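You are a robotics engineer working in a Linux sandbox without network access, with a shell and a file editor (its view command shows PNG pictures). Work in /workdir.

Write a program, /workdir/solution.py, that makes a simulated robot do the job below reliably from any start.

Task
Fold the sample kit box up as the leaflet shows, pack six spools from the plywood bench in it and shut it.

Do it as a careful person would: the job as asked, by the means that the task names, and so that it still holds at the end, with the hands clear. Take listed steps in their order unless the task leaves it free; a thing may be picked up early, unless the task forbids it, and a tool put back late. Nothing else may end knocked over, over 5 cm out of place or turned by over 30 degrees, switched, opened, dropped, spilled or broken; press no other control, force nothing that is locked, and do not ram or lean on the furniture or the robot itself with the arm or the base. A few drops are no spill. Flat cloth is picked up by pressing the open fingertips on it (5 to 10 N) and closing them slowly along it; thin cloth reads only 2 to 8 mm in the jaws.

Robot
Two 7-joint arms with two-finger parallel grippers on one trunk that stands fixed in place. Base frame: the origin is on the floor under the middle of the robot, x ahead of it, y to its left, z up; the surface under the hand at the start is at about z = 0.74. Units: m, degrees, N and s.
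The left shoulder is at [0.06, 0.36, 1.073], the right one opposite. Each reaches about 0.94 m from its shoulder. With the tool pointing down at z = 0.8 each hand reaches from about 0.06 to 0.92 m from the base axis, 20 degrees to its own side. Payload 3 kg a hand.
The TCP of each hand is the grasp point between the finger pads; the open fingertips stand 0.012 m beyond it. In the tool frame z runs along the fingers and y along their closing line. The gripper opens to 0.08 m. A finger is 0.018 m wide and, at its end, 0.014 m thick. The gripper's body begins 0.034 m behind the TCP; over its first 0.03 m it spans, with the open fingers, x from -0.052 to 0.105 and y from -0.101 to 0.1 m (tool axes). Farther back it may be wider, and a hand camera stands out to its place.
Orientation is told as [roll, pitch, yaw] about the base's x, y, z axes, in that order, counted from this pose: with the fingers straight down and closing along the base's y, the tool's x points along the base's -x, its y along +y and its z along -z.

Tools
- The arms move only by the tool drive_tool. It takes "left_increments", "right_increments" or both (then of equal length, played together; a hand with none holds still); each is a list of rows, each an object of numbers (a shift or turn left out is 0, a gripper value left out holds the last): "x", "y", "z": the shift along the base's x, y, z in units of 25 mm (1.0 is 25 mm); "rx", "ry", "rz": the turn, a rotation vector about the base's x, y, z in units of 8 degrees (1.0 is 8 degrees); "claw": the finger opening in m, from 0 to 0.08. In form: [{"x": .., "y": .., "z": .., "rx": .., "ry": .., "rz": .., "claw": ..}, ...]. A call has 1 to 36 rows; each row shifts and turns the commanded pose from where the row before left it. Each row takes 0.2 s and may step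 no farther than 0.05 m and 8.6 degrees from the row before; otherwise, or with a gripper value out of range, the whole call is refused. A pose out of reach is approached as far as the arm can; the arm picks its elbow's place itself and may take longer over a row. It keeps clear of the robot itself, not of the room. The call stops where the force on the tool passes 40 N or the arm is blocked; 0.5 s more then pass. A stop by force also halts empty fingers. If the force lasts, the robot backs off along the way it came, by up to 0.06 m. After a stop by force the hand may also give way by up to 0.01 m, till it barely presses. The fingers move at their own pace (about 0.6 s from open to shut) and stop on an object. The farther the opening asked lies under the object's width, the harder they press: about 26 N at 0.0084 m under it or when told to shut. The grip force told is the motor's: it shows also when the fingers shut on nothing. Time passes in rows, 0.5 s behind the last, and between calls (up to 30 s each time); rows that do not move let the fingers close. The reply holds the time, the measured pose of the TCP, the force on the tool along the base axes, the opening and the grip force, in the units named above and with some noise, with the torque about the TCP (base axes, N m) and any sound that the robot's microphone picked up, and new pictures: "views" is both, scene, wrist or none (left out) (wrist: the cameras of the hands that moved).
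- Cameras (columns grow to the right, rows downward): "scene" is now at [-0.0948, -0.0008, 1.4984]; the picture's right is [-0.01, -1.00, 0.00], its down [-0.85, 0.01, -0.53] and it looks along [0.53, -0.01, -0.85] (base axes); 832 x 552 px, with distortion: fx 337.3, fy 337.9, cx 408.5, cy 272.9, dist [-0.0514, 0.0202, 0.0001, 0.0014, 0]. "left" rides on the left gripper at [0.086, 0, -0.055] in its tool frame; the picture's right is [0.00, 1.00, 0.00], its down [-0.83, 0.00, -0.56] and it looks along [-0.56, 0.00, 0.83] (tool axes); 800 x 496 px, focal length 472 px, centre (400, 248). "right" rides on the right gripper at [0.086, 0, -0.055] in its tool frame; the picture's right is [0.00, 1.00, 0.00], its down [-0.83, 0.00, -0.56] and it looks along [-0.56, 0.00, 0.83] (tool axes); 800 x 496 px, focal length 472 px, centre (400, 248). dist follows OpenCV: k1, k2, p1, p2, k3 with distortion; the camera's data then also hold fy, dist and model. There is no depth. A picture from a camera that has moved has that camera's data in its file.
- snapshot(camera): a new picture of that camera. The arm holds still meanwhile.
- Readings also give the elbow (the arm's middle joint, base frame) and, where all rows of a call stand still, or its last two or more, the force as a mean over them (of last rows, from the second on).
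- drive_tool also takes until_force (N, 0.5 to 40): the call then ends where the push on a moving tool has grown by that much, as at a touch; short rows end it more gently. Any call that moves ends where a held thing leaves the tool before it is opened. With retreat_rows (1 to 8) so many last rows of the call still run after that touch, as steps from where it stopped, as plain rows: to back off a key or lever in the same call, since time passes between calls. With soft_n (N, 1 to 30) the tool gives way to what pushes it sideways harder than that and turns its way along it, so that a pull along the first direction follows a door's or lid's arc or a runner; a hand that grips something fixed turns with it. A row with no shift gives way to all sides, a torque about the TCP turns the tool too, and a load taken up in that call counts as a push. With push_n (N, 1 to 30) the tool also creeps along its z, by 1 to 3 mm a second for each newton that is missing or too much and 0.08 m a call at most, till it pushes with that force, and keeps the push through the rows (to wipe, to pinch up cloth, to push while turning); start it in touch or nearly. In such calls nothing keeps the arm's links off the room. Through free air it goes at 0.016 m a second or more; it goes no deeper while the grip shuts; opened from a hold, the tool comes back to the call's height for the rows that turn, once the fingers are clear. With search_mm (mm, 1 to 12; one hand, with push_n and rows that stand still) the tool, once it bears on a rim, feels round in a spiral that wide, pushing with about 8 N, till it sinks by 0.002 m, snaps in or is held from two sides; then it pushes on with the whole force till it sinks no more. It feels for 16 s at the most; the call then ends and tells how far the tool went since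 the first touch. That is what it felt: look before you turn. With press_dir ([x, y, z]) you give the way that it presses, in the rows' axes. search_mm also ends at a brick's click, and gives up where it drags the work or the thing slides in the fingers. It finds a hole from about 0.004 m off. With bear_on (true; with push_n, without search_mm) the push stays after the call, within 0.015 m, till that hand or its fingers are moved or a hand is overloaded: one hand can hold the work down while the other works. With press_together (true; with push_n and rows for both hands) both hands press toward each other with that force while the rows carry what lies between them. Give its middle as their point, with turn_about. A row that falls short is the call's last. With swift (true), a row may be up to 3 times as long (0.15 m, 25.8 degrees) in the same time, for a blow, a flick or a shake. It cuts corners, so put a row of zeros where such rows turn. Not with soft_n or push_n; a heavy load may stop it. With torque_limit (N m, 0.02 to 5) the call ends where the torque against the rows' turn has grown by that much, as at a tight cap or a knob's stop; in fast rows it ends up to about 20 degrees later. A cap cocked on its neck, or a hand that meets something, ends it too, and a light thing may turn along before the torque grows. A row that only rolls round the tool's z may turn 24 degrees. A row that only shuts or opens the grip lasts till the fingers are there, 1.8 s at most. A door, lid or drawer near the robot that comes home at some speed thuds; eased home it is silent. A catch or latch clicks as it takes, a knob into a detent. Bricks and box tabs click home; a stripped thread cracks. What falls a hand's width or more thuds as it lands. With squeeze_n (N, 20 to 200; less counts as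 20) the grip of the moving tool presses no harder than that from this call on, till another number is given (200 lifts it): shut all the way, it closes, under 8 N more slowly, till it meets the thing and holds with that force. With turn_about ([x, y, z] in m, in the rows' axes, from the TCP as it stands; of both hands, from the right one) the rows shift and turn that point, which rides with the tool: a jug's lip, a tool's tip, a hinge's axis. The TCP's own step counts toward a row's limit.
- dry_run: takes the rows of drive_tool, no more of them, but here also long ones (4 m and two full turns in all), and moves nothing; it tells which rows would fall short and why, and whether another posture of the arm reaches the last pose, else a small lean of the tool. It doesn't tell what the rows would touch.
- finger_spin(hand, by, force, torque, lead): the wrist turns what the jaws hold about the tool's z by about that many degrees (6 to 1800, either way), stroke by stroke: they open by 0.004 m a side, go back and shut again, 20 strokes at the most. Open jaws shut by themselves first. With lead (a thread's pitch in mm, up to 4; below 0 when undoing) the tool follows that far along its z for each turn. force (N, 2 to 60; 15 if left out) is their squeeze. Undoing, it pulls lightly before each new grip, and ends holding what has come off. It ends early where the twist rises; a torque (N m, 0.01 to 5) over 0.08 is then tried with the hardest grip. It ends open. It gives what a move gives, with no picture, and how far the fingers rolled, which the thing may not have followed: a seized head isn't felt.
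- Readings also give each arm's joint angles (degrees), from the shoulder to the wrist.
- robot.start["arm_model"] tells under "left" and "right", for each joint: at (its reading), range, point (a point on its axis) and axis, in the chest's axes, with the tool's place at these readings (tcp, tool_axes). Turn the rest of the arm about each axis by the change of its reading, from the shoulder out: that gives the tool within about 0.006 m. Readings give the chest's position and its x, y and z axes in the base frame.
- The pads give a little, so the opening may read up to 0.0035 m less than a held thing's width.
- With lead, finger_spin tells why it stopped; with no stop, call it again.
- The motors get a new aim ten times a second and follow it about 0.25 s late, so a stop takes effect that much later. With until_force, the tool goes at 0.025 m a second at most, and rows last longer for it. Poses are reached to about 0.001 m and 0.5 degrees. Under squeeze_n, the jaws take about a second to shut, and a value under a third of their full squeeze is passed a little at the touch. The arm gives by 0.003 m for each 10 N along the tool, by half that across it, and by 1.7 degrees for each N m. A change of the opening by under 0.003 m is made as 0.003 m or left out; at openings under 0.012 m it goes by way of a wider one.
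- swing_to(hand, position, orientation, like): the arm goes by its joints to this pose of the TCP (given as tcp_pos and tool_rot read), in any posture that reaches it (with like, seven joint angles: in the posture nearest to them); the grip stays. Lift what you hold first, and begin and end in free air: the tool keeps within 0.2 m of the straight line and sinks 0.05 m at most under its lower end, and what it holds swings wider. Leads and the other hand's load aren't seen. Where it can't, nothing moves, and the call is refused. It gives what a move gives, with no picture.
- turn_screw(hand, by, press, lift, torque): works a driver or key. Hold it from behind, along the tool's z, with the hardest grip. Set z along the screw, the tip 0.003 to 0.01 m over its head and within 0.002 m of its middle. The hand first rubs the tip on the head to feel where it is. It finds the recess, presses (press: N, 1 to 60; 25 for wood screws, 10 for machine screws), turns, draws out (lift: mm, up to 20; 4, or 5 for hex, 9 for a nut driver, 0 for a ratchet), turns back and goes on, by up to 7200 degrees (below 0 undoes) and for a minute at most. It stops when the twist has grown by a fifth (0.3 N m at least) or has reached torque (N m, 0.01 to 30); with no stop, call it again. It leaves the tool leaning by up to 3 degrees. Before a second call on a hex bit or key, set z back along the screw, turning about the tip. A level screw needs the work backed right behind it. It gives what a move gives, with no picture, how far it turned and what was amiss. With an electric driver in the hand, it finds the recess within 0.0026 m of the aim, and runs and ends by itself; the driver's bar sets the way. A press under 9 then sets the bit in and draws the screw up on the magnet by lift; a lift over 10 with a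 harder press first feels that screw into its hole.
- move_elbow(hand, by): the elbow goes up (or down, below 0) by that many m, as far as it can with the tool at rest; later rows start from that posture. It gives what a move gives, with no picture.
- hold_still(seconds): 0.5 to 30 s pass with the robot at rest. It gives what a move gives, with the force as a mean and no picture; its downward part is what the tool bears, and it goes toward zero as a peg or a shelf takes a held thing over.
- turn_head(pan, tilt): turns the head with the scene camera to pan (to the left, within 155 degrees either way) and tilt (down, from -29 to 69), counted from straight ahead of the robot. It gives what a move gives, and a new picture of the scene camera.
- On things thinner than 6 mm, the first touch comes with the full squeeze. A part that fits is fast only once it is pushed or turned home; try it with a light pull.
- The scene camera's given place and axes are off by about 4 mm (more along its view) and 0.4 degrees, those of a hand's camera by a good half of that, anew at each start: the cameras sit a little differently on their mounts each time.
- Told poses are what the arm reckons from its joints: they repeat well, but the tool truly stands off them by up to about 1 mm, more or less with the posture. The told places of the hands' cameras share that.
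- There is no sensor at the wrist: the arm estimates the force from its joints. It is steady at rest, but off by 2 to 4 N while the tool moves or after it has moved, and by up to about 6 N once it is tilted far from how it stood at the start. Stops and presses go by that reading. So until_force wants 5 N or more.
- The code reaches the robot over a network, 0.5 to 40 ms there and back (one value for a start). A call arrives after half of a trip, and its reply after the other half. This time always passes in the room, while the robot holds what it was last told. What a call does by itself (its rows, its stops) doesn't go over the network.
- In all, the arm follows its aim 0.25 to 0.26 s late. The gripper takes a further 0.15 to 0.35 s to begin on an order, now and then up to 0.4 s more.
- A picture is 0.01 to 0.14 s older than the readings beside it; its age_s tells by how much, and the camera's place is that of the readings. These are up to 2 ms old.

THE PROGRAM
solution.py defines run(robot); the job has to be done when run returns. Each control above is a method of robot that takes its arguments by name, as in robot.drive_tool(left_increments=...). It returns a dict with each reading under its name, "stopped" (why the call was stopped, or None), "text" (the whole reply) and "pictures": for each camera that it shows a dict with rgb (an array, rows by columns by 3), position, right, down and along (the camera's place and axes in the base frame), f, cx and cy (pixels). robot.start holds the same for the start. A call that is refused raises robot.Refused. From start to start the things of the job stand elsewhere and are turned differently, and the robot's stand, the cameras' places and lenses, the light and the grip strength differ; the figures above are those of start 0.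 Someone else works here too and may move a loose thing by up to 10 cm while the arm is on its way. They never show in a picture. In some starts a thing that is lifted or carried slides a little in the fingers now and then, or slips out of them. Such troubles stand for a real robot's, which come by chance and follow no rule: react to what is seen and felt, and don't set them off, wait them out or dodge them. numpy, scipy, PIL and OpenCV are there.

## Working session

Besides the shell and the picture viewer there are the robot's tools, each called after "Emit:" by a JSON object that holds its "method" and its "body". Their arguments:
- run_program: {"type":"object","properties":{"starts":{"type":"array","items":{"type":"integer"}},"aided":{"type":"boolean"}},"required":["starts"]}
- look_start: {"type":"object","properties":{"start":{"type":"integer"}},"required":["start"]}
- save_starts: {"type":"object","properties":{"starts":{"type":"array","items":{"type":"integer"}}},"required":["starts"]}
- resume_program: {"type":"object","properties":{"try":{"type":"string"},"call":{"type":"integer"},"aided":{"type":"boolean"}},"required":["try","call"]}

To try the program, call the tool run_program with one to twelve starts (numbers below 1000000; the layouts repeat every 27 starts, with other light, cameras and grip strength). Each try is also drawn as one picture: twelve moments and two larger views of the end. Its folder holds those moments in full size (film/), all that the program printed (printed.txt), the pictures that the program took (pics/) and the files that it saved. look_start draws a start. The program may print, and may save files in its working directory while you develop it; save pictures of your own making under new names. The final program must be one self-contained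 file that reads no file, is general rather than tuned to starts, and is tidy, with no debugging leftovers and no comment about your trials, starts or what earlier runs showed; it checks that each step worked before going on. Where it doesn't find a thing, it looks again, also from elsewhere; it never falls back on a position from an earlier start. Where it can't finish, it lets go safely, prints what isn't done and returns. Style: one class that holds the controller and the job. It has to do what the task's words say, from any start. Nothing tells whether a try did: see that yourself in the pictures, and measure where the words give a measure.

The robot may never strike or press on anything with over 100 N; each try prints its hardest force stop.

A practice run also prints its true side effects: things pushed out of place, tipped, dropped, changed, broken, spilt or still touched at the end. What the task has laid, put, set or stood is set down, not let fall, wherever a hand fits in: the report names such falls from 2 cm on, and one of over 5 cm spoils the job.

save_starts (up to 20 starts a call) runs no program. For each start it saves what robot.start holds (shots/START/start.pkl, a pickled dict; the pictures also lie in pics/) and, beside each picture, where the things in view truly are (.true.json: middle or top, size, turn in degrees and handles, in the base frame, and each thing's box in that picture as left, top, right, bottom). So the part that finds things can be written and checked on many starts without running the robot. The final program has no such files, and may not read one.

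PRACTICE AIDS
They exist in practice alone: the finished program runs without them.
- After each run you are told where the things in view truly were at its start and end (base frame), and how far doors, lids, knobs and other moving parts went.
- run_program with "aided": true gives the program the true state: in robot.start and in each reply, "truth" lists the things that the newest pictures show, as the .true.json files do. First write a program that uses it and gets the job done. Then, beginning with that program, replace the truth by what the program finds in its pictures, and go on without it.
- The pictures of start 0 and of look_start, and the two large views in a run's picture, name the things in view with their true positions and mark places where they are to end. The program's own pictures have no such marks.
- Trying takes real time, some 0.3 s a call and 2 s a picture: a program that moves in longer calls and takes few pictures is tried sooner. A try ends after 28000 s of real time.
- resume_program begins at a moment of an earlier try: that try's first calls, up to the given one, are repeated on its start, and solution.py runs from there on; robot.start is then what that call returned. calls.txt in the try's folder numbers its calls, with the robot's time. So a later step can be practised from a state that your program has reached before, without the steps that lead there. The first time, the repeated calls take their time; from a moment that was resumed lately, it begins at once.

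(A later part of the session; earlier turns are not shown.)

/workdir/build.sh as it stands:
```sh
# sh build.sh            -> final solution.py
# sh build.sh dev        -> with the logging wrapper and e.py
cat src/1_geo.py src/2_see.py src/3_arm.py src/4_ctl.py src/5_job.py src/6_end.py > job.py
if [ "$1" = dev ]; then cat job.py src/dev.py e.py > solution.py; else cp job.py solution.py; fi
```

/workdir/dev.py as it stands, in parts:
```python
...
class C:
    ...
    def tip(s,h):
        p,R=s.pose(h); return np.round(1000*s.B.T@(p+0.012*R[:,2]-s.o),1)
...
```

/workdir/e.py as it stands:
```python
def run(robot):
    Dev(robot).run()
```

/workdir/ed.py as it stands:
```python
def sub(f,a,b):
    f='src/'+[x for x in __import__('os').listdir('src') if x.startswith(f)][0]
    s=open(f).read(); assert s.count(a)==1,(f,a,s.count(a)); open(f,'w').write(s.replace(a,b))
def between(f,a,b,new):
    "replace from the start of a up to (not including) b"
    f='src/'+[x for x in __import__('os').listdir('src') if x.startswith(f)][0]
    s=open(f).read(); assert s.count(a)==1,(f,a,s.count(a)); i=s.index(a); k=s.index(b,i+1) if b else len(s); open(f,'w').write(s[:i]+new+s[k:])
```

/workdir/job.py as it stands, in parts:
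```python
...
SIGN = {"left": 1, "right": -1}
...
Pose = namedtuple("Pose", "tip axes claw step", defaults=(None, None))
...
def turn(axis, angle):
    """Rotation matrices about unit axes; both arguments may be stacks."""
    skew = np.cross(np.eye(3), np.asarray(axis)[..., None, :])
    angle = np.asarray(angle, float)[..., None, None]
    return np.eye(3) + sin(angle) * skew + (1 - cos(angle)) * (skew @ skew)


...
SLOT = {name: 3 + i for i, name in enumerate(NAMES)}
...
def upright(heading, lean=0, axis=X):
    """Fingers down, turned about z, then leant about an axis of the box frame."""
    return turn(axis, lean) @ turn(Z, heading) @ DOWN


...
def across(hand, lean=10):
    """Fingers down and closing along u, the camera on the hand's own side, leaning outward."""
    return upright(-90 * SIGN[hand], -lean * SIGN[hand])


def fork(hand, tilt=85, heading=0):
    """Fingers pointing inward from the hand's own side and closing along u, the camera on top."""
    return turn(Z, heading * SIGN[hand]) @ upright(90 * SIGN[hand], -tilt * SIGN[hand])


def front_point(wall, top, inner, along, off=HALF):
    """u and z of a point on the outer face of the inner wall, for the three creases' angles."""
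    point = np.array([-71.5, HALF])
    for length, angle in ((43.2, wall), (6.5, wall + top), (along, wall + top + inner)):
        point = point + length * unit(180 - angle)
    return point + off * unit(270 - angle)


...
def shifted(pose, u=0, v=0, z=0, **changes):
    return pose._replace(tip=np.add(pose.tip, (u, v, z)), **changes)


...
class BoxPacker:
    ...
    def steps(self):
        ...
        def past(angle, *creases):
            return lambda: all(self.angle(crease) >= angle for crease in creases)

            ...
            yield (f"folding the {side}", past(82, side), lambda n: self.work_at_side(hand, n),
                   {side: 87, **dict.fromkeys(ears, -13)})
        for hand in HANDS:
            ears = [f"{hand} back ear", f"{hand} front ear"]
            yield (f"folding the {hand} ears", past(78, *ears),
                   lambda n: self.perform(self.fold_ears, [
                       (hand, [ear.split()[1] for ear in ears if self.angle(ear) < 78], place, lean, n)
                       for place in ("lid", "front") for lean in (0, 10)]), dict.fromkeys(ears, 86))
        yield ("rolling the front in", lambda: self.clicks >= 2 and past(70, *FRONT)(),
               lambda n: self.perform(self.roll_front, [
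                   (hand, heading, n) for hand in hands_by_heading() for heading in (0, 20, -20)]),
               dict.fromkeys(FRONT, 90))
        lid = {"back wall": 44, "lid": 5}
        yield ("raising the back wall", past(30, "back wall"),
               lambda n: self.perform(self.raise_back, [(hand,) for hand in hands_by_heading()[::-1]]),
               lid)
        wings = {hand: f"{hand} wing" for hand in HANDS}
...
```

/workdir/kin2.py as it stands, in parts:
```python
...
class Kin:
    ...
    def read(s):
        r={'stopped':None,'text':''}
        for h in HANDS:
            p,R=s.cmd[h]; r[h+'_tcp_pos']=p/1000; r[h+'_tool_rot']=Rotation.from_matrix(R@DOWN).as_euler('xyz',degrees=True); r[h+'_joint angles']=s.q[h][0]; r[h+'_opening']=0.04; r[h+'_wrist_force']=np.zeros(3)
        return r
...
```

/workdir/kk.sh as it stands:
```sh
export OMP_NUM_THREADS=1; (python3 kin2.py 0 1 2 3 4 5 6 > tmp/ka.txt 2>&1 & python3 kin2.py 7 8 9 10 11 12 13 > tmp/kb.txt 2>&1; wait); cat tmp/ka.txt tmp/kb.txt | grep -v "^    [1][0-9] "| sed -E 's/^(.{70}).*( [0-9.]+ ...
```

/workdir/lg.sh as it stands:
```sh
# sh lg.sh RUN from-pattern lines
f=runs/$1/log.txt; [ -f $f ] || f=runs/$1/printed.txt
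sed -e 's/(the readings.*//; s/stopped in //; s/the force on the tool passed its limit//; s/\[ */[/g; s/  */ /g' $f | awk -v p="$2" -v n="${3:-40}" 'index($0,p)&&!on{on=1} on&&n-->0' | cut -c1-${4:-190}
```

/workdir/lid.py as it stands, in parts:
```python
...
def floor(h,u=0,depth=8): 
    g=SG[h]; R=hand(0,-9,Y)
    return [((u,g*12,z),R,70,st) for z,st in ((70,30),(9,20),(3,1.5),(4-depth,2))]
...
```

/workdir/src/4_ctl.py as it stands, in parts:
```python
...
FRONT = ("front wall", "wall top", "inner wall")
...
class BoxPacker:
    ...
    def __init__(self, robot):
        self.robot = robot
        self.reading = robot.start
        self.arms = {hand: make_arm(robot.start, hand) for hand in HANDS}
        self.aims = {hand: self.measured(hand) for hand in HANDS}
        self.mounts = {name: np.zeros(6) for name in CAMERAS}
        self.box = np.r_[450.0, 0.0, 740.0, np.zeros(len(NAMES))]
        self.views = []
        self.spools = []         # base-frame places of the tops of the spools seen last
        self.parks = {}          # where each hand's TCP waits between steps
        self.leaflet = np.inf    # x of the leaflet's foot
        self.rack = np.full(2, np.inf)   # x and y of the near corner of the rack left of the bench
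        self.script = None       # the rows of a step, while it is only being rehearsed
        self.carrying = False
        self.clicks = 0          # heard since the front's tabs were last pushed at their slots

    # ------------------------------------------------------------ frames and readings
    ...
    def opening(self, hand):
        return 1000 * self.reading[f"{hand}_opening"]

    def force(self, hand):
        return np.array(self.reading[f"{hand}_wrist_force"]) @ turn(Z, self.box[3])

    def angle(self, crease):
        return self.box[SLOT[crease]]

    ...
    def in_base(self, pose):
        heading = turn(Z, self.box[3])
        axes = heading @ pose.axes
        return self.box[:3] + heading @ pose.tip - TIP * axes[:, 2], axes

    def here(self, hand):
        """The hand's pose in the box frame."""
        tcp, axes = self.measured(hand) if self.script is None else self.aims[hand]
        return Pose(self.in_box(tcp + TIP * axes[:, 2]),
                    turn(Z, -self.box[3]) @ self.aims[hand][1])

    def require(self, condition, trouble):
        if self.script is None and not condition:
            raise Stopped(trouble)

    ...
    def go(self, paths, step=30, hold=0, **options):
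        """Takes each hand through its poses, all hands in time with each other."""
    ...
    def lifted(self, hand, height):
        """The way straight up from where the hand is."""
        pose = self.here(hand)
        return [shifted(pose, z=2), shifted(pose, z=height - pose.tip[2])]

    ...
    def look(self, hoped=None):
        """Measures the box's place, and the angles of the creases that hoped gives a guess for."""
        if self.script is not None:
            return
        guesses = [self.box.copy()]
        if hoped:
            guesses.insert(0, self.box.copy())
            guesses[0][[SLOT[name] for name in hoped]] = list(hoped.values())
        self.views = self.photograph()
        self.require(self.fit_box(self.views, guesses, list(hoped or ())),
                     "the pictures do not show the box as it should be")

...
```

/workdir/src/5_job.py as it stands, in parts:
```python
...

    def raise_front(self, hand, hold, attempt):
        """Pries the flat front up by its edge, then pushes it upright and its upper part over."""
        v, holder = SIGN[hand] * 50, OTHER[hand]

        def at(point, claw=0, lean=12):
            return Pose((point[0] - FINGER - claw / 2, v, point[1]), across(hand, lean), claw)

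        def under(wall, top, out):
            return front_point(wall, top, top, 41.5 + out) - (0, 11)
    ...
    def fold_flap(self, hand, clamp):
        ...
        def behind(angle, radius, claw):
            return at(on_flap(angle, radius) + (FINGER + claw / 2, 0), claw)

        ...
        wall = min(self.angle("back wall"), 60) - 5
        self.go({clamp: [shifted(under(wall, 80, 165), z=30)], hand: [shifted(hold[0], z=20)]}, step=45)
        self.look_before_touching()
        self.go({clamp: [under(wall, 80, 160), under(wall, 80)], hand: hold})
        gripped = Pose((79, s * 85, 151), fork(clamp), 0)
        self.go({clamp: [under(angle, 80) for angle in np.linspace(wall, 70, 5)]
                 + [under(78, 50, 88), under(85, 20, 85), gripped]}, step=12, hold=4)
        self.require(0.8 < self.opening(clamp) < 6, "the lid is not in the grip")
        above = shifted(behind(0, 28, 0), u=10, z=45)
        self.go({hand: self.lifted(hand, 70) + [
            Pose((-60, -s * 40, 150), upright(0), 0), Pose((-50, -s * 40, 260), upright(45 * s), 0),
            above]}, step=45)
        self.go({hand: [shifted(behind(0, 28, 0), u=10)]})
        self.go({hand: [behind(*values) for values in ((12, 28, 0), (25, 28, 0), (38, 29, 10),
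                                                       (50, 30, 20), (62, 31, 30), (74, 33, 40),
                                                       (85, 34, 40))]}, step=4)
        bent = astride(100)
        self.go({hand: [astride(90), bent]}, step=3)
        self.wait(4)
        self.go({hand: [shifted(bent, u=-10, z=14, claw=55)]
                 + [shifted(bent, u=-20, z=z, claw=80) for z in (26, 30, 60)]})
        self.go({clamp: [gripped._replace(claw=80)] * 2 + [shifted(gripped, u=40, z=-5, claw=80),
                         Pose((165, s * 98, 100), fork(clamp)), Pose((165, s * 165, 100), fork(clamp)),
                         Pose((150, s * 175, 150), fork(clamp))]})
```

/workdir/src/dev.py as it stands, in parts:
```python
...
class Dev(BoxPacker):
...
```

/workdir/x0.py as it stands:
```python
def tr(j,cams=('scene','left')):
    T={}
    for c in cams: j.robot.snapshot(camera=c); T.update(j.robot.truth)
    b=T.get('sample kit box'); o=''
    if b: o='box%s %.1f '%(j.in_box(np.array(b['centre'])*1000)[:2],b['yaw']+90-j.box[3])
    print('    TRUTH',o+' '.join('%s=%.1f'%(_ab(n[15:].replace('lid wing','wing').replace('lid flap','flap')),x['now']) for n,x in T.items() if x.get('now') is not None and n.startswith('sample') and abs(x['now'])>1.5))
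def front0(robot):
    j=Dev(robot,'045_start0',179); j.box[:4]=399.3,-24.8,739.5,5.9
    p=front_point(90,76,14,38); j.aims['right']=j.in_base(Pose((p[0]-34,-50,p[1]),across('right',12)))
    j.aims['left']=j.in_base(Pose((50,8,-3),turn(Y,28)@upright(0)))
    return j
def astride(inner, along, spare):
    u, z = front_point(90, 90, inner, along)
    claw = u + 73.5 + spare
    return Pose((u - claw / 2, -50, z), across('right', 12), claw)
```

```bash
cd /workdir
cat > x1.py <<'E'
def front2(robot):
    j=Dev(robot,'048_start2',139); j.box[:4]=492.5,-132.5,740.9,15.6
    j.aims['left']=j.in_base(astr(66,37,3)); j.aims['right']=j.in_base(Pose((50,-8,-3),turn(Y,28)@upright(0)))
    return j
def astr(inner, along, spare):
    u, z = front_point(90, 90, inner, along)
    claw = u + 73.5 + spare
    return Pose((u - claw / 2, 50, z), across('left', 12), claw)
def run(robot):
    j=front2(robot); hand='left'
    grip=shifted(astr(66,37,0),u=-1,claw=0)
    j.go({hand:[grip]},hold=3,squeeze_n=20)
    for _ in range(4):
        if j.opening(hand)<12: break
        grip=shifted(grip,u=j.here(hand).tip[0]-2-grip.tip[0])
        for pitch in (-4,4,0):
            j.go({hand:[grip._replace(axes=turn(Y,-pitch)@grip.axes)]},hold=1)
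    tr(j)
E
cat x0.py x1.py > e.py; sh build.sh dev
```

```text
(no output)
```

Emit:
{"method": "resume_program", "body": {"try": "048_start2", "call": 139, "aided": true}}

```text
start 2: the program ran to its end; ended at 266 s after 12 calls; force stops 0; side effects: kit box is still touched; kit box front is still touched; kit box inner is still touched; kit box right back ear is still touched; picture: runs/050_start2/film.png
truly, at the start (base frame, m): sample kit box middle [0.486, -0.128, 0.741], turned -74.0 degrees; spool middle [0.405, 0.046, 0.752], turned -55.0 degrees; sample kit box inside top [0.488, -0.128, 0.743], turned -74.0 degrees; spool middle [0.599, -0.39, 0.752], turned 5.0 degrees; spool middle [0.465, -0.332, 0.752], turned 2.0 degrees; spool middle [0.395, -0.403, 0.752], turned -10.0 degrees; spool middle [0.484, 0.163, 0.752], turned -40.0 degrees; spool middle [0.57, 0.106, 0.752], turned -58.0 degrees; sample kit box right front ear middle [0.427, -0.266, 0.741], turned to -0.0 degrees (shut 90.0, open 0.0); sample kit box right side middle [0.519, -0.239, 0.741], turned to 0.0 degrees (shut 90.0, open 0.0); sample kit box right back ear middle [0.608, -0.213, 0.741], turned to 0.0 degrees (shut 90.0, open 0.0); sample kit box front wall middle [0.397, -0.155, 0.741], turned to -0.0 degrees (shut 90.0, open 0.0); sample kit box left back ear middle [0.543, 0.008, 0.741], turned to 0.0 degrees (shut 90.0, open 0.0); sample kit box wall top middle [0.373, -0.161, 0.741], turned to -0.0 degrees (shut 90.0, open 0.0); sample kit box left side middle [0.454, -0.017, 0.741], turned to 0.0 degrees (shut 90.0, open 0.0); sample kit box inner wall middle [0.35, -0.168, 0.741], turned to -0.0 degrees (shut 90.0, open 0.0)
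truly, at the end (base frame, m): sample kit box middle [0.492, -0.132, 0.741], turned -74.0 degrees; spool middle [0.405, 0.046, 0.752], turned -55.0 degrees; sample kit box inside top [0.493, -0.131, 0.743], turned -74.0 degrees; spool middle [0.599, -0.39, 0.752], turned 5.0 degrees; spool middle [0.465, -0.332, 0.752], turned 2.0 degrees; spool middle [0.395, -0.403, 0.752], turned -10.0 degrees; spool middle [0.484, 0.163, 0.752], turned -40.0 degrees; sample kit box left front ear middle [0.408, -0.085, 0.764], turned to 89.6 degrees (shut 90.0, open 0.0); sample kit box back wall middle [0.582, -0.107, 0.742], turned to 0.4 degrees (shut 90.0, open 0.0); sample kit box front wall middle [0.423, -0.151, 0.763], turned to 90.0 degrees (shut 90.0, open 0.0); sample kit box wall top middle [0.426, -0.15, 0.786], turned to 69.3 degrees (shut 90.0, open 0.0); sample kit box right back ear middle [0.578, -0.18, 0.763], turned to 86.8 degrees (shut 90.0, open 0.0); sample kit box left back ear middle [0.54, -0.045, 0.764], turned to 86.7 degrees (shut 90.0, open 0.0); sample kit box left side middle [0.466, -0.04, 0.763], turned to 88.1 degrees (shut 90.0, open 0.0); sample kit box right side middle [0.517, -0.222, 0.763], turned to 90.2 degrees (shut 90.0, open 0.0); sample kit box lid flap middle [0.747, -0.06, 0.742], turned to 0.1 degrees (shut 90.0, open 0.0)
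truly, parts that move: sample kit box right front ear turns from 90 (shut) to 0 (open) degrees: -0 at the start, -27.9 to 149.6 on the way, 89.6 at the end; sample kit box right side turns from 90 (shut) to 0 (open) degrees: 0 at the start, 0 to 146.6 on the way, 90.2 at the end; sample kit box right back ear turns from 90 (shut) to 0 (open) degrees: 0 at the start, -27.9 to 149.5 on the way, 86.8 at the end; sample kit box front wall turns from 90 (shut) to 0 (open) degrees: -0 at the start, -0 to 90.9 on the way, 90 at the end; sample kit box left back ear turns from 90 (shut) to 0 (open) degrees: 0 at the start, -27.9 to 150.2 on the way, 86.7 at the end; sample kit box wall top turns from 90 (shut) to 0 (open) degrees: -0 at the start, -0 to 97.8 on the way, 69.3 at the end; sample kit box left side turns from 90 (shut) to 0 (open) degrees: 0 at the start, 0 to 146.5 on the way, 88.1 at the end; sample kit box inner wall turns from 90 (shut) to 0 (open) degrees: -0 at the start, -0 to 104.5 on the way, 104.5 at the end
```

```bash
cd /workdir && sed 's/  */ /g' runs/050_start2/log.txt | cut -c1-200
```

```text
140 t256 L[-61.8 49.6 12.4] F[2 3 6] o22.7 (r F[ 2 -2 23]) 
141 t257 L[-61.6 49.7 13.2] F[3 0 6] o23.0 (r F[ 2 -2 23]) 
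142 t258 L[-63.2 49.6 13. ] F[ 2 -2 6] o19.4 (r F[ 2 -1 23]) 
143 t259 L[-63. 49.5 13.3] F[ 1 -2 6] o19.4 (r F[ 2 -2 23]) 
144 t260 L[-63. 49.6 13.6] F[ 2 -1 8] o20.2 (r F[ 2 -2 23]) 
145 t262 L[-64.7 49.5 13.6] F[2 0 6] o15.8 (r F[ 2 -2 23]) 
146 t262 L[-64.9 49.4 13.7] F[ 1 -3 8] o16.2 (r F[ 2 -2 23]) 
147 t263 L[-64.9 49.4 14.2] F[4 1 7] o16.6 (r F[ 2 -2 22]) 
148 t265 L[-66.2 49.4 13.7] F[ 2 -2 8] o12.6 (r F[ 2 -2 23]) 
149 t266 L[-66.6 49.5 13.6] F[ 0 -1 7] o11.9 (r F[ 2 -2 23]) 
 TRUTH box[-0.3 0.6] 0.4 FW=90.0 TOP=69.3 rbe=86.8 lbe=86.7 ls=88.1 rs=90.2 rfe=89.6 lfe=89.6
```

```bash
cd /workdir && python3 - <<'E'
from ed import *
between('5','''        self.clicks = 0
        self.go({hand: [shifted(astride(66''','''    def raise_front(''','''        self.seat_front(hand, shifted(astride(66, 37, 0), u=-1, claw=0))
        self.go({holder: self.lifted(holder, 90)})

    def seat_front(self, hand, pinch):
        """Pinches the inner wall upright, drags its tabs into their slots and presses them home."""
        self.clicks = 0
        self.go({hand: [pinch]}, hold=3)
        for _ in range(6):
            if self.script is None and self.opening(hand) > 10.5:
                # Rocking the hand lifts the inner wall, whose tabs drag on the floor.
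                pinch = shifted(pinch, u=self.here(hand).tip[0] - pinch.tip[0] - 2)
                self.go({hand: [pinch._replace(axes=turn(Y, pitch) @ pinch.axes)
                                for pitch in (4, 0, -4, -4, -4, 0)]}, hold=1)
        if self.opening(hand) < 13:
            pinch = shifted(pinch, u=self.here(hand).tip[0] - pinch.tip[0] - 0.7)
            self.go({hand: [pinch] * 2 + [shifted(pinch, z=-11)]}, step=1, hold=2, squeeze_n=20)
            if self.script is None and self.clicks < 2:
                self.go({hand: [shifted(pinch, z=-12, axes=across(hand, lean))
                                for lean in (15, 18, 15, 12, 9, 6, 9, 12) * 2]})
        free = self.here(hand)._replace(claw=26)
        self.go({hand: [free._replace(claw=None)] + [free] * 3 + [shifted(free, z=62)]},
                squeeze_n=200)
        self.require(self.clicks >= 2, "the inner wall's tabs did not click home")
        self.box[[SLOT[name] for name in FRONT]] = 90
        top = Pose((-65, SIGN[hand] * 45, 48), across(hand, 12), 0)
        self.go({hand: [shifted(top, z=26)] * 3 + [shifted(top, z=5), shifted(top, z=-6, step=2)]},
                hold=2)
        deeper = np.clip((29 - self.force(hand)[2]) / 3, 0, 6)
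        self.go({hand: [shifted(top, z=-6 - deeper)]}, step=1, hold=4)
        self.go({hand: self.lifted(hand, 90)})

''')
s=open('x1.py').read()
s=s[:s.index('def run')]+'''def run(robot):
    j=front2(robot); hand='left'
    j.seat_front(hand,shifted(astr(66,37,0),u=-1,claw=0))
    j.go({'right':j.lifted('right',90)})
    tr(j,('scene','left','right'))
'''
open('x1.py','w').write(s)
E
cat x0.py x1.py > e.py; sh build.sh dev
```

```text
(no output)
```

Emit:
{"method": "resume_program", "body": {"try": "048_start2", "call": 139, "aided": true}}

```text
start 2: the program ran to its end; ended at 272 s after 11 calls; force stops 0; side effects: none; picture: runs/051_start2/film.png
truly, at the start (base frame, m): sample kit box middle [0.486, -0.128, 0.741], turned -74.0 degrees; spool middle [0.405, 0.046, 0.752], turned -55.0 degrees; sample kit box inside top [0.488, -0.128, 0.743], turned -74.0 degrees; spool middle [0.599, -0.39, 0.752], turned 5.0 degrees; spool middle [0.465, -0.332, 0.752], turned 2.0 degrees; spool middle [0.395, -0.403, 0.752], turned -10.0 degrees; spool middle [0.484, 0.163, 0.752], turned -40.0 degrees; spool middle [0.57, 0.106, 0.752], turned -58.0 degrees; sample kit box right front ear middle [0.427, -0.266, 0.741], turned to -0.0 degrees (shut 90.0, open 0.0); sample kit box right side middle [0.519, -0.239, 0.741], turned to 0.0 degrees (shut 90.0, open 0.0); sample kit box right back ear middle [0.608, -0.213, 0.741], turned to 0.0 degrees (shut 90.0, open 0.0); sample kit box front wall middle [0.397, -0.155, 0.741], turned to -0.0 degrees (shut 90.0, open 0.0); sample kit box left back ear middle [0.543, 0.008, 0.741], turned to 0.0 degrees (shut 90.0, open 0.0); sample kit box wall top middle [0.373, -0.161, 0.741],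 turned to -0.0 degrees (shut 90.0, open 0.0); sample kit box left side middle [0.454, -0.017, 0.741], turned to 0.0 degrees (shut 90.0, open 0.0); sample kit box inner wall middle [0.35, -0.168, 0.741], turned to -0.0 degrees (shut 90.0, open 0.0)
truly, at the end (base frame, m): sample kit box middle [0.491, -0.131, 0.742], turned -74.0 degrees; spool middle [0.405, 0.046, 0.752], turned -55.0 degrees; sample kit box inside top [0.493, -0.13, 0.743], turned -74.0 degrees; spool middle [0.599, -0.39, 0.752], turned 5.0 degrees; spool middle [0.465, -0.332, 0.752], turned 2.0 degrees; spool middle [0.395, -0.403, 0.752], turned -10.0 degrees; spool middle [0.484, 0.163, 0.752], turned -40.0 degrees; sample kit box wall top middle [0.425, -0.149, 0.785], turned to 88.0 degrees (shut 90.0, open 0.0); sample kit box left front ear middle [0.407, -0.084, 0.763], turned to 89.5 degrees (shut 90.0, open 0.0); sample kit box inner wall middle [0.429, -0.148, 0.764], turned to 91.0 degrees (shut 90.0, open 0.0); sample kit box front wall middle [0.422, -0.15, 0.763], turned to 89.3 degrees (shut 90.0, open 0.0); sample kit box right back ear middle [0.577, -0.179, 0.763], turned to 86.3 degrees (shut 90.0, open 0.0); sample kit box back wall middle [0.581, -0.106, 0.742], turned to 0.1 degrees (shut 90.0, open 0.0); sample kit box left back ear middle [0.539, -0.045, 0.763], turned to 86.7 degrees (shut 90.0, open 0.0); sample kit box left side middle [0.466, -0.04, 0.763], turned to 89.0 degrees (shut 90.0, open 0.0); sample kit box right side middle [0.516, -0.221, 0.763], turned to 90.2 degrees (shut 90.0, open 0.0)
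truly, parts that move: sample kit box right front ear turns from 90 (shut) to 0 (open) degrees: -0 at the start, -0 to -0 on the way, -0 at the end; sample kit box right side turns from 90 (shut) to 0 (open) degrees: 0 at the start, 0 to 90.3 on the way, 90.2 at the end; sample kit box right back ear turns from 90 (shut) to 0 (open) degrees: 0 at the start, 0 to 86.8 on the way, 86.3 at the end; sample kit box front wall turns from 90 (shut) to 0 (open) degrees: -0 at the start, -0 to 90.6 on the way, 89.3 at the end; sample kit box left back ear turns from 90 (shut) to 0 (open) degrees: 0 at the start, 0 to 86.7 on the way, 86.7 at the end; sample kit box wall top turns from 90 (shut) to 0 (open) degrees: -0 at the start, -0 to 97.8 on the way, 88 at the end; sample kit box left side turns from 90 (shut) to 0 (open) degrees: 0 at the start, 0 to 90.3 on the way, 89 at the end; sample kit box inner wall turns from 90 (shut) to 0 (open) degrees: -0 at the start, -0 to 109.9 on the way, 91 at the end
```

```bash
cd /workdir && sed 's/  */ /g' runs/051_start2/log.txt | cut -c1-200; sh lg.sh 048_start3 "== folding the flap" 26 170
```

```text
140 t256 L[-62.7 49.7 12.5] F[0 1 4] o20.2 (r F[ 2 -2 23]) 
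141 t258 L[-67.2 49.6 13.7] F[-4 0 7] o9.7 (r F[ 3 -2 22]) 
142 t262 L[-67.6 48.7 8.8] F[ 0 3 21] o9.4 (r F[ 3 -2 22]) heard: click, click 
143 t264 L[-68.7 48.9 70. ] F[ 1 -2 2] o26.3 (r F[ 3 -3 22]) 
144 t267 L[-65.7 44.6 48. ] F[ 1 4 16] o0.0 (r F[ 3 -2 22]) 
145 t269 L[-65. 44.7 47.2] F[ 1 6 24] o0.0 (r F[ 3 -2 22]) 
146 t270 L[-65.8 45. 89.6] F[ 1 -2 2] o0.0 (r F[ 2 -3 23]) 
147 t272 R[48.6 -0.9 89.1] F[ 0 0 -3] o30.2 
 TRUTH box[-1. 1.8] 0.4 TOP=88.0 lfe=89.5 IN=91.0 FW=89.3 rbe=86.3 lbe=86.7 ls=89.0 rs=90.2
== folding the flap (call 218, t399)
 fold_flap['right', 'left'] merits[25]
222 t411 L[149. 165. 117.] F[-1 -2 2] o80.1 R[-30.1 -11.9 84.5] F[0 -1 -2] o69.9 
 fit@225 ok 443/499 [501.4 42.3 738.9 4.1] err[0.4 -0.7 0.1] t0 !TOP=90(84) !IN=90(96)
226 t415 L[148.8 92.4 87.9] F[0 -3 2] o80.1 R[-29.7 -11.6 5.3] F[-5 -9 22] o70.2 
227 t419 L[78.6 85.7 150. ] F[-1 0 2] o2.6 (r F[-4 -8 22]) 
228 t423 R[104.4 64.2 249.3] F[-1 -3 -1] o0.0 
229 t424 R[103.9 63.9 204.9] F[-1 -1 -1] o0.0 
230 t427 (l F[-6 -5 2]) R[81.3 64.4 184. ] F[3 -2 2] o39.0 
231 t429 R[76.6 64.6 177.1] F[0 -3 4] o41.6 
232 t433 wait 
233 t435 R[55.2 63.9 232.3] F[0 -2 -2] o79.8 
234 t438 L[150. 174.5 149.6] F[0 -4 2] o79.8 
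235 t440 L[17.2 237.2 249. ] F[1 -4 2] o79.8 R[-18.9 -245.9 237. ] F[-1 0 -1] o79.8 
238 t445 L[17.6 250. 238.4] F[-2 -1 1] o79.8 R[-18.6 -249. 238. ] F[-2 -2 -3] o79.8 
 fit@241 ok*** 983/1066 [449.1 26.8 738.9 13.7] err[0.1 -0.2 -0.3] t0 BW=39(?)[49/58] LID=1(2)[12/17] FLAP=63(61)[48/65]
== folding a wing of the lid (call 241, t445)
 fold_wing['left', 0] merits[25]
244 t457 L[172.8 159.6 107.5] F[-1 -2 3] o0.0 R[-30.2 -11.6 84.9] F[-1 -1 -2] o69.7 
 fit@247 ok 523/564 [449.9 26.5 738.9 13.6] err[0.9 -0.5 -0.4] t0 !TOP=90(83) !IN=90(96)
248 t460 L[172.8 110.4 57.7] F[-1 -2 3] o0.0 R[-30.1 -11.7 5.3] F[-5 -10 25] o69.9 
249 t464 L[79.8 110.6 96.3] F[1 -3 2] o0.0 (r F[-4 -9 25]) 
250 t468 L[65.9 95.6 97.5] F[0 2 3] o40.3 (r F[-4 -10 25]) 
251 t470 L[65.7 74.8 97.2] F[0 6 5] o16.4 (r F[-4 -10 25]) 
252 t472 L[65.6 73.8 96.7] F[3 3 3] o9.6 (r F[-4 -9 25]) 
253 t477 wait (r F[-4 -9 25]) 
```

```bash
cd /workdir && python3 - <<'E'
from ed import *
between('5','''        above = shifted(behind(0, 28, 0), u=10, z=45)''','''        self.go({hand: [shifted(behind(0, 28, 0), u=10)]})''','''        round_lid = [Pose((-60, -s * 40, 150), upright(0), 0),
                     Pose((-50, -s * 40, 260), upright(45 * s), 0)]
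        self.go({hand: self.lifted(hand, 70) + round_lid + [shifted(behind(0, 28, 0), u=10, z=45)]},
                step=45)
''')
sub('5','''for z in (26, 30, 60)]})
''','''for z in (26, 30, 75)]})
        self.go({hand: round_lid[::-1] + hold}, step=45)
''')
sub('5','''                         Pose((150, s * 175, 150), fork(clamp))]})''','''                         Pose((150, s * 175, 150), fork(clamp))]})
        self.go({hand: self.lifted(hand, 90)})

''')
sub('4','''        guesses = [self.box.copy()]
        if hoped:''','''        guesses = [self.box.copy()]
        if hoped and self.clicks >= 2:  # what the tabs lock needs no measuring
            hoped = {name: hoped[name] for name in hoped if name not in FRONT[1:]}
        if hoped:''')
sub('6','''past(70, *FRONT)()''','''self.angle("front wall") > 80''')
E
tail -5 src/5_job.py; echo 'def run(robot): Dev(robot).run()' > e.py; sh build.sh dev; sh kk.sh
```

```text
                         Pose((150, s * 175, 150), fork(clamp))]})
        self.go({hand: self.lifted(hand, 90)})



== fold_side 14 [15. 15. 15. 15. 15. 15. 
== face_box 112 [25. 25. 25. 25. 25. 25. 
== fold_ears 14 [17. 21. 25. 25. 25. 25. 
== roll_front 7 [16. 18. 18. 18. 18. 18. 
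== raise_back 7 [19. 22. 25. 25. 25. 25. 
== fold_wing 14 [17. 25. 25. 25. 25. 25. 
== fold_flap 7 [17. 22. 25. 25. 25. 25. 
== move_spool 42 [12. 15. 15. 17. 17. 18. 
== shut_lid 7 [12. 12. 12. 12. 12. 12. 
== fold_side 14 [15. 15. 15. 15. 15. 15. 
== face_box 112 [25. 25. 25. 25. 25. 25. 
== fold_ears 14 [ 4.  8. 23. 25. 25. 25. 
     4 #11 rlid,0,0,:-8 rlid,10,0,:4 rfron,0,0,:-45 rfron,10,0,:-35 5.5s | l reach 30 @3% d50 | r q4 4 @54% d61 | arms 40 @30% 9/10
     8 #8 rlid,0,0,:8 rlid,10,0,:9 rfron,0,0,:-1 rfron,10,0,:7 5.1s | l reach 30 @10% d118 | r q4 8 @54% d68 | arms 11 @28% 6/9
== roll_front 7 [14. 16. 18. 18. 18. 18. 
== raise_back 7 [12. 23. 25. 25. 25. 25. 
== fold_wing 14 [16. 18. 21. 25. 25. 25. 
== fold_flap 7 [ 8.  9. 25. 25. 25. 25. 
     8 #11 rleft,:8 1.4s | l rack 12 @90% d98 | r reach 25 @69% d93 | arms 19 @73% 10/6
     9 #12 rleft,:9 1.5s | l leaf 19 @81% d123 | r q3 9 @17% d111 | arms 37 @48% 11/9
== move_spool 42 [ 8. 15. 18. 19. 20. 22. 
     8 #9 r-45,-45,0,:8 r135,135,0,:7 r135,135,14,:-19 r-135,-135,14,:... 6.8s | l reach 30 @15% d45 | r own 8 @15% d92 | arms 28 @97% 6/5
== shut_lid 7 [12. 12. 12. 12. 12. 12. 
```

Emit:
{"method": "run_program", "body": {"starts": [0,1,2,4,5,6,7,8,9,11,12,13], "aided": true}}

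```text
start 0: the program ran to its end; ended at 315 s after 183 calls; force stops 1, the hardest at 40 N; side effects: none; picture: runs/052_start0/film.png
truly, at the start (base frame, m): sample kit box middle [0.395, -0.022, 0.741], turned -84.0 degrees; spool middle [0.489, 0.175, 0.752], turned -54.0 degrees; sample kit box inside top [0.397, -0.022, 0.743], turned -84.0 degrees; spool middle [0.514, -0.206, 0.752], turned 40.0 degrees; spool middle [0.347, -0.218, 0.752], turned -11.0 degrees; spool middle [0.319, 0.225, 0.752], turned -96.0 degrees; spool middle [0.241, 0.185, 0.752], turned -72.0 degrees; spool middle [0.353, -0.297, 0.752], turned 38.0 degrees; sample kit box left lid wing middle [0.568, 0.102, 0.741], turned to 0.0 degrees (shut 90.0, open 0.0); sample kit box left back ear middle [0.476, 0.102, 0.741], turned to 0.0 degrees (shut 90.0, open 0.0); sample kit box right lid wing middle [0.589, -0.109, 0.741], turned to 0.0 degrees (shut 90.0, open 0.0); sample kit box right back ear middle [0.499, -0.128, 0.741], turned to 0.0 degrees (shut 90.0, open 0.0); sample kit box left side middle [0.383, 0.093, 0.741], turned to 0.0 degrees (shut 90.0, open 0.0); sample kit box lid middle [0.576, -0.004, 0.741], turned to 0.0 degrees (shut 90.0, open 0.0); sample kit box back wall middle [0.488, -0.013, 0.741], turned to -0.0 degrees (shut 90.0, open 0.0); sample kit box right side middle [0.407, -0.137, 0.741], turned to 0.0 degrees (shut 90.0, open 0.0)
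truly, at the end (base frame, m): sample kit box middle [0.398, -0.023, 0.742], turned -84.0 degrees; spool middle [0.489, 0.175, 0.752], turned -54.0 degrees; sample kit box inside top [0.399, -0.022, 0.743], turned -84.0 degrees; spool middle [0.514, -0.206, 0.752], turned 40.0 degrees; spool middle [0.347, -0.218, 0.752], turned -11.0 degrees; spool middle [0.319, 0.225, 0.752], turned -96.0 degrees; spool middle [0.241, 0.185, 0.752], turned -72.0 degrees; spool middle [0.353, -0.297, 0.752], turned 38.0 degrees; sample kit box right side middle [0.407, -0.117, 0.763], turned to 86.6 degrees (shut 90.0, open 0.0); sample kit box left back ear middle [0.46, 0.055, 0.765], turned to 85.8 degrees (shut 90.0, open 0.0); sample kit box left side middle [0.388, 0.073, 0.763], turned to 85.7 degrees (shut 90.0, open 0.0); sample kit box right back ear middle [0.474, -0.086, 0.765], turned to 86.2 degrees (shut 90.0, open 0.0); sample kit box left lid wing middle [0.571, 0.101, 0.742], turned to 0.6 degrees (shut 90.0, open 0.0); sample kit box right front ear middle [0.334, -0.097, 0.765], turned to 85.8 degrees (shut 90.0, open 0.0); sample kit box right lid wing middle [0.591, -0.11, 0.742], turned to 0.4 degrees (shut 90.0, open 0.0); sample kit box left front ear middle [0.321, 0.039, 0.765], turned to 86.4 degrees (shut 90.0, open 0.0)
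truly, parts that move: sample kit box left lid wing turns from 90 (shut) to 0 (open) degrees: 0 at the start, 0 to 0.6 on the way, 0.6 at the end; sample kit box left back ear turns from 90 (shut) to 0 (open) degrees: 0 at the start, -31.1 to 148.7 on the way, 85.8 at the end; sample kit box right lid wing turns from 90 (shut) to 0 (open) degrees: 0 at the start, 0 to 0.4 on the way, 0.4 at the end; sample kit box right back ear turns from 90 (shut) to 0 (open) degrees: 0 at the start, -34.7 to 149.2 on the way, 86.2 at the end; sample kit box left side turns from 90 (shut) to 0 (open) degrees: 0 at the start, 0 to 147.3 on the way, 85.7 at the end; sample kit box lid turns from 90 (shut) to 0 (open) degrees: 0 at the start, -0.1 to 0.6 on the way, 0.6 at the end; sample kit box back wall turns from 90 (shut) to 0 (open) degrees: -0 at the start, -0.8 to 0.1 on the way, -0.7 at the end; sample kit box right side turns from 90 (shut) to 0 (open) degrees: 0 at the start, 0 to 148.1 on the way, 86.6 at the end
rolling the front in: the pictures do not show the box as it should be
rolling the front in: the pictures do not show the box as it should be
rolling the front in: the pictures do not show the box as it should be
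rolling the front in: the pictures do not show the box as it should be
Not done: rolling the front in, and all that follows it.
end call 183 t315 cpu31

start 1: the program ran to its end; ended at 301 s after 183 calls; force stops 1, the hardest at 40 N; side effects: none; picture: runs/052_start1/film.png
truly, at the start (base frame, m): sample kit box middle [0.498, 0.046, 0.741], turned -83.0 degrees; spool middle [0.398, 0.243, 0.752], turned -67.0 degrees; sample kit box inside top [0.499, 0.047, 0.743], turned -83.0 degrees; spool middle [0.402, -0.183, 0.752], turned 2.0 degrees; spool middle [0.659, 0.255, 0.752], turned -61.0 degrees; spool middle [0.699, -0.166, 0.752], turned 63.0 degrees; spool middle [0.486, -0.29, 0.752], turned -14.0 degrees; spool middle [0.577, 0.323, 0.752], turned -65.0 degrees; sample kit box left back ear middle [0.576, 0.172, 0.741], turned to 0.0 degrees (shut 90.0, open 0.0); sample kit box left side middle [0.484, 0.161, 0.741], turned to 0.0 degrees (shut 90.0, open 0.0); sample kit box left lid wing middle [0.668, 0.173, 0.741], turned to 0.0 degrees (shut 90.0, open 0.0); sample kit box right side middle [0.511, -0.069, 0.741], turned to 0.0 degrees (shut 90.0, open 0.0); sample kit box back wall middle [0.59, 0.057, 0.741], turned to -0.0 degrees (shut 90.0, open 0.0); sample kit box left front ear middle [0.389, 0.15, 0.741], turned to -0.0 degrees (shut 90.0, open 0.0); sample kit box right front ear middle [0.416, -0.08, 0.741], turned to -0.0 degrees (shut 90.0, open 0.0); sample kit box lid middle [0.678, 0.068, 0.741], turned to -0.0 degrees (shut 90.0, open 0.0)
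truly, at the end (base frame, m): sample kit box middle [0.501, 0.044, 0.742], turned -83.0 degrees; spool middle [0.398, 0.243, 0.752], turned -67.0 degrees; sample kit box inside top [0.503, 0.045, 0.743], turned -83.0 degrees; spool middle [0.402, -0.183, 0.752], turned 2.0 degrees; spool middle [0.659, 0.255, 0.752], turned -61.0 degrees; spool middle [0.699, -0.166, 0.752], turned 63.0 degrees; spool middle [0.486, -0.29, 0.752], turned -14.0 degrees; spool middle [0.577, 0.323, 0.752], turned -65.0 degrees; sample kit box left side middle [0.49, 0.139, 0.763], turned to 87.0 degrees (shut 90.0, open 0.0); sample kit box right side middle [0.512, -0.05, 0.763], turned to 86.1 degrees (shut 90.0, open 0.0); sample kit box left back ear middle [0.562, 0.123, 0.764], turned to 86.1 degrees (shut 90.0, open 0.0); sample kit box right front ear middle [0.44, -0.032, 0.765], turned to 86.4 degrees (shut 90.0, open 0.0); sample kit box right back ear middle [0.579, -0.018, 0.765], turned to 85.8 degrees (shut 90.0, open 0.0); sample kit box left front ear middle [0.424, 0.104, 0.764], turned to 86.5 degrees (shut 90.0, open 0.0); sample kit box left lid wing middle [0.672, 0.171, 0.742], turned to 0.4 degrees (shut 90.0, open 0.0); sample kit box right lid wing middle [0.696, -0.039, 0.742], turned to 0.4 degrees (shut 90.0, open 0.0)
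truly, parts that move: sample kit box left back ear turns from 90 (shut) to 0 (open) degrees: 0 at the start, -17.1 to 149.2 on the way, 86.1 at the end; sample kit box left side turns from 90 (shut) to 0 (open) degrees: 0 at the start, 0 to 148.4 on the way, 87 at the end; sample kit box left lid wing turns from 90 (shut) to 0 (open) degrees: 0 at the start, 0 to 0.4 on the way, 0.4 at the end; sample kit box right side turns from 90 (shut) to 0 (open) degrees: 0 at the start, 0 to 146.6 on the way, 86.1 at the end; sample kit box back wall turns from 90 (shut) to 0 (open) degrees: -0 at the start, -1 to 0.1 on the way, -0.1 at the end; sample kit box left front ear turns from 90 (shut) to 0 (open) degrees: -0 at the start, -36.3 to 150.2 on the way, 86.5 at the end; sample kit box right front ear turns from 90 (shut) to 0 (open) degrees: -0 at the start, -27.9 to 149.8 on the way, 86.4 at the end; sample kit box lid turns from 90 (shut) to 0 (open) degrees: -0 at the start, -0.1 to 0.8 on the way, 0.1 at the end
rolling the front in: the pictures do not show the box as it should be
rolling the front in: the pictures do not show the box as it should be
rolling the front in: the pictures do not show the box as it should be
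rolling the front in: the pictures do not show the box as it should be
Not done: rolling the front in, and all that follows it.
end call 183 t301 cpu30

start 2: the program ran to its end; ended at 322 s after 183 calls; force stops 1, the hardest at 40 N; side effects: none; picture: runs/052_start2/film.png
truly, at the start (base frame, m): sample kit box middle [0.486, -0.128, 0.741], turned -74.0 degrees; spool middle [0.405, 0.046, 0.752], turned -55.0 degrees; sample kit box inside top [0.488, -0.128, 0.743], turned -74.0 degrees; spool middle [0.599, -0.39, 0.752], turned 5.0 degrees; spool middle [0.465, -0.332, 0.752], turned 2.0 degrees; spool middle [0.395, -0.403, 0.752], turned -10.0 degrees; spool middle [0.484, 0.163, 0.752], turned -40.0 degrees; spool middle [0.57, 0.106, 0.752], turned -58.0 degrees; sample kit box right front ear middle [0.427, -0.266, 0.741], turned to -0.0 degrees (shut 90.0, open 0.0); sample kit box right side middle [0.519, -0.239, 0.741], turned to 0.0 degrees (shut 90.0, open 0.0); sample kit box right back ear middle [0.608, -0.213, 0.741], turned to 0.0 degrees (shut 90.0, open 0.0); sample kit box front wall middle [0.397, -0.155, 0.741], turned to -0.0 degrees (shut 90.0, open 0.0); sample kit box left back ear middle [0.543, 0.008, 0.741], turned to 0.0 degrees (shut 90.0, open 0.0); sample kit box wall top middle [0.373, -0.161, 0.741], turned to -0.0 degrees (shut 90.0, open 0.0); sample kit box left side middle [0.454, -0.017, 0.741], turned to 0.0 degrees (shut 90.0, open 0.0); sample kit box inner wall middle [0.35, -0.168, 0.741], turned to -0.0 degrees (shut 90.0, open 0.0)
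truly, at the end (base frame, m): sample kit box middle [0.491, -0.128, 0.741], turned -74.0 degrees; spool middle [0.405, 0.046, 0.752], turned -55.0 degrees; sample kit box inside top [0.493, -0.127, 0.743], turned -74.0 degrees; spool middle [0.599, -0.39, 0.752], turned 5.0 degrees; spool middle [0.465, -0.332, 0.752], turned 2.0 degrees; spool middle [0.395, -0.403, 0.752], turned -10.0 degrees; spool middle [0.484, 0.163, 0.752], turned -40.0 degrees; spool middle [0.57, 0.106, 0.752], turned -58.0 degrees; sample kit box left side middle [0.464, -0.036, 0.763], turned to 86.0 degrees (shut 90.0, open 0.0); sample kit box right side middle [0.518, -0.22, 0.763], turned to 83.5 degrees (shut 90.0, open 0.0); sample kit box left back ear middle [0.538, -0.04, 0.765], turned to 87.2 degrees (shut 90.0, open 0.0); sample kit box right front ear middle [0.444, -0.214, 0.766], turned to 86.3 degrees (shut 90.0, open 0.0); sample kit box left lid wing middle [0.638, 0.026, 0.742], turned to 0.3 degrees (shut 90.0, open 0.0); sample kit box left front ear middle [0.405, -0.082, 0.765], turned to 86.1 degrees (shut 90.0, open 0.0); sample kit box right back ear middle [0.579, -0.177, 0.766], turned to 86.1 degrees (shut 90.0, open 0.0); sample kit box back wall middle [0.581, -0.101, 0.742], turned to 0.1 degrees (shut 90.0, open 0.0)
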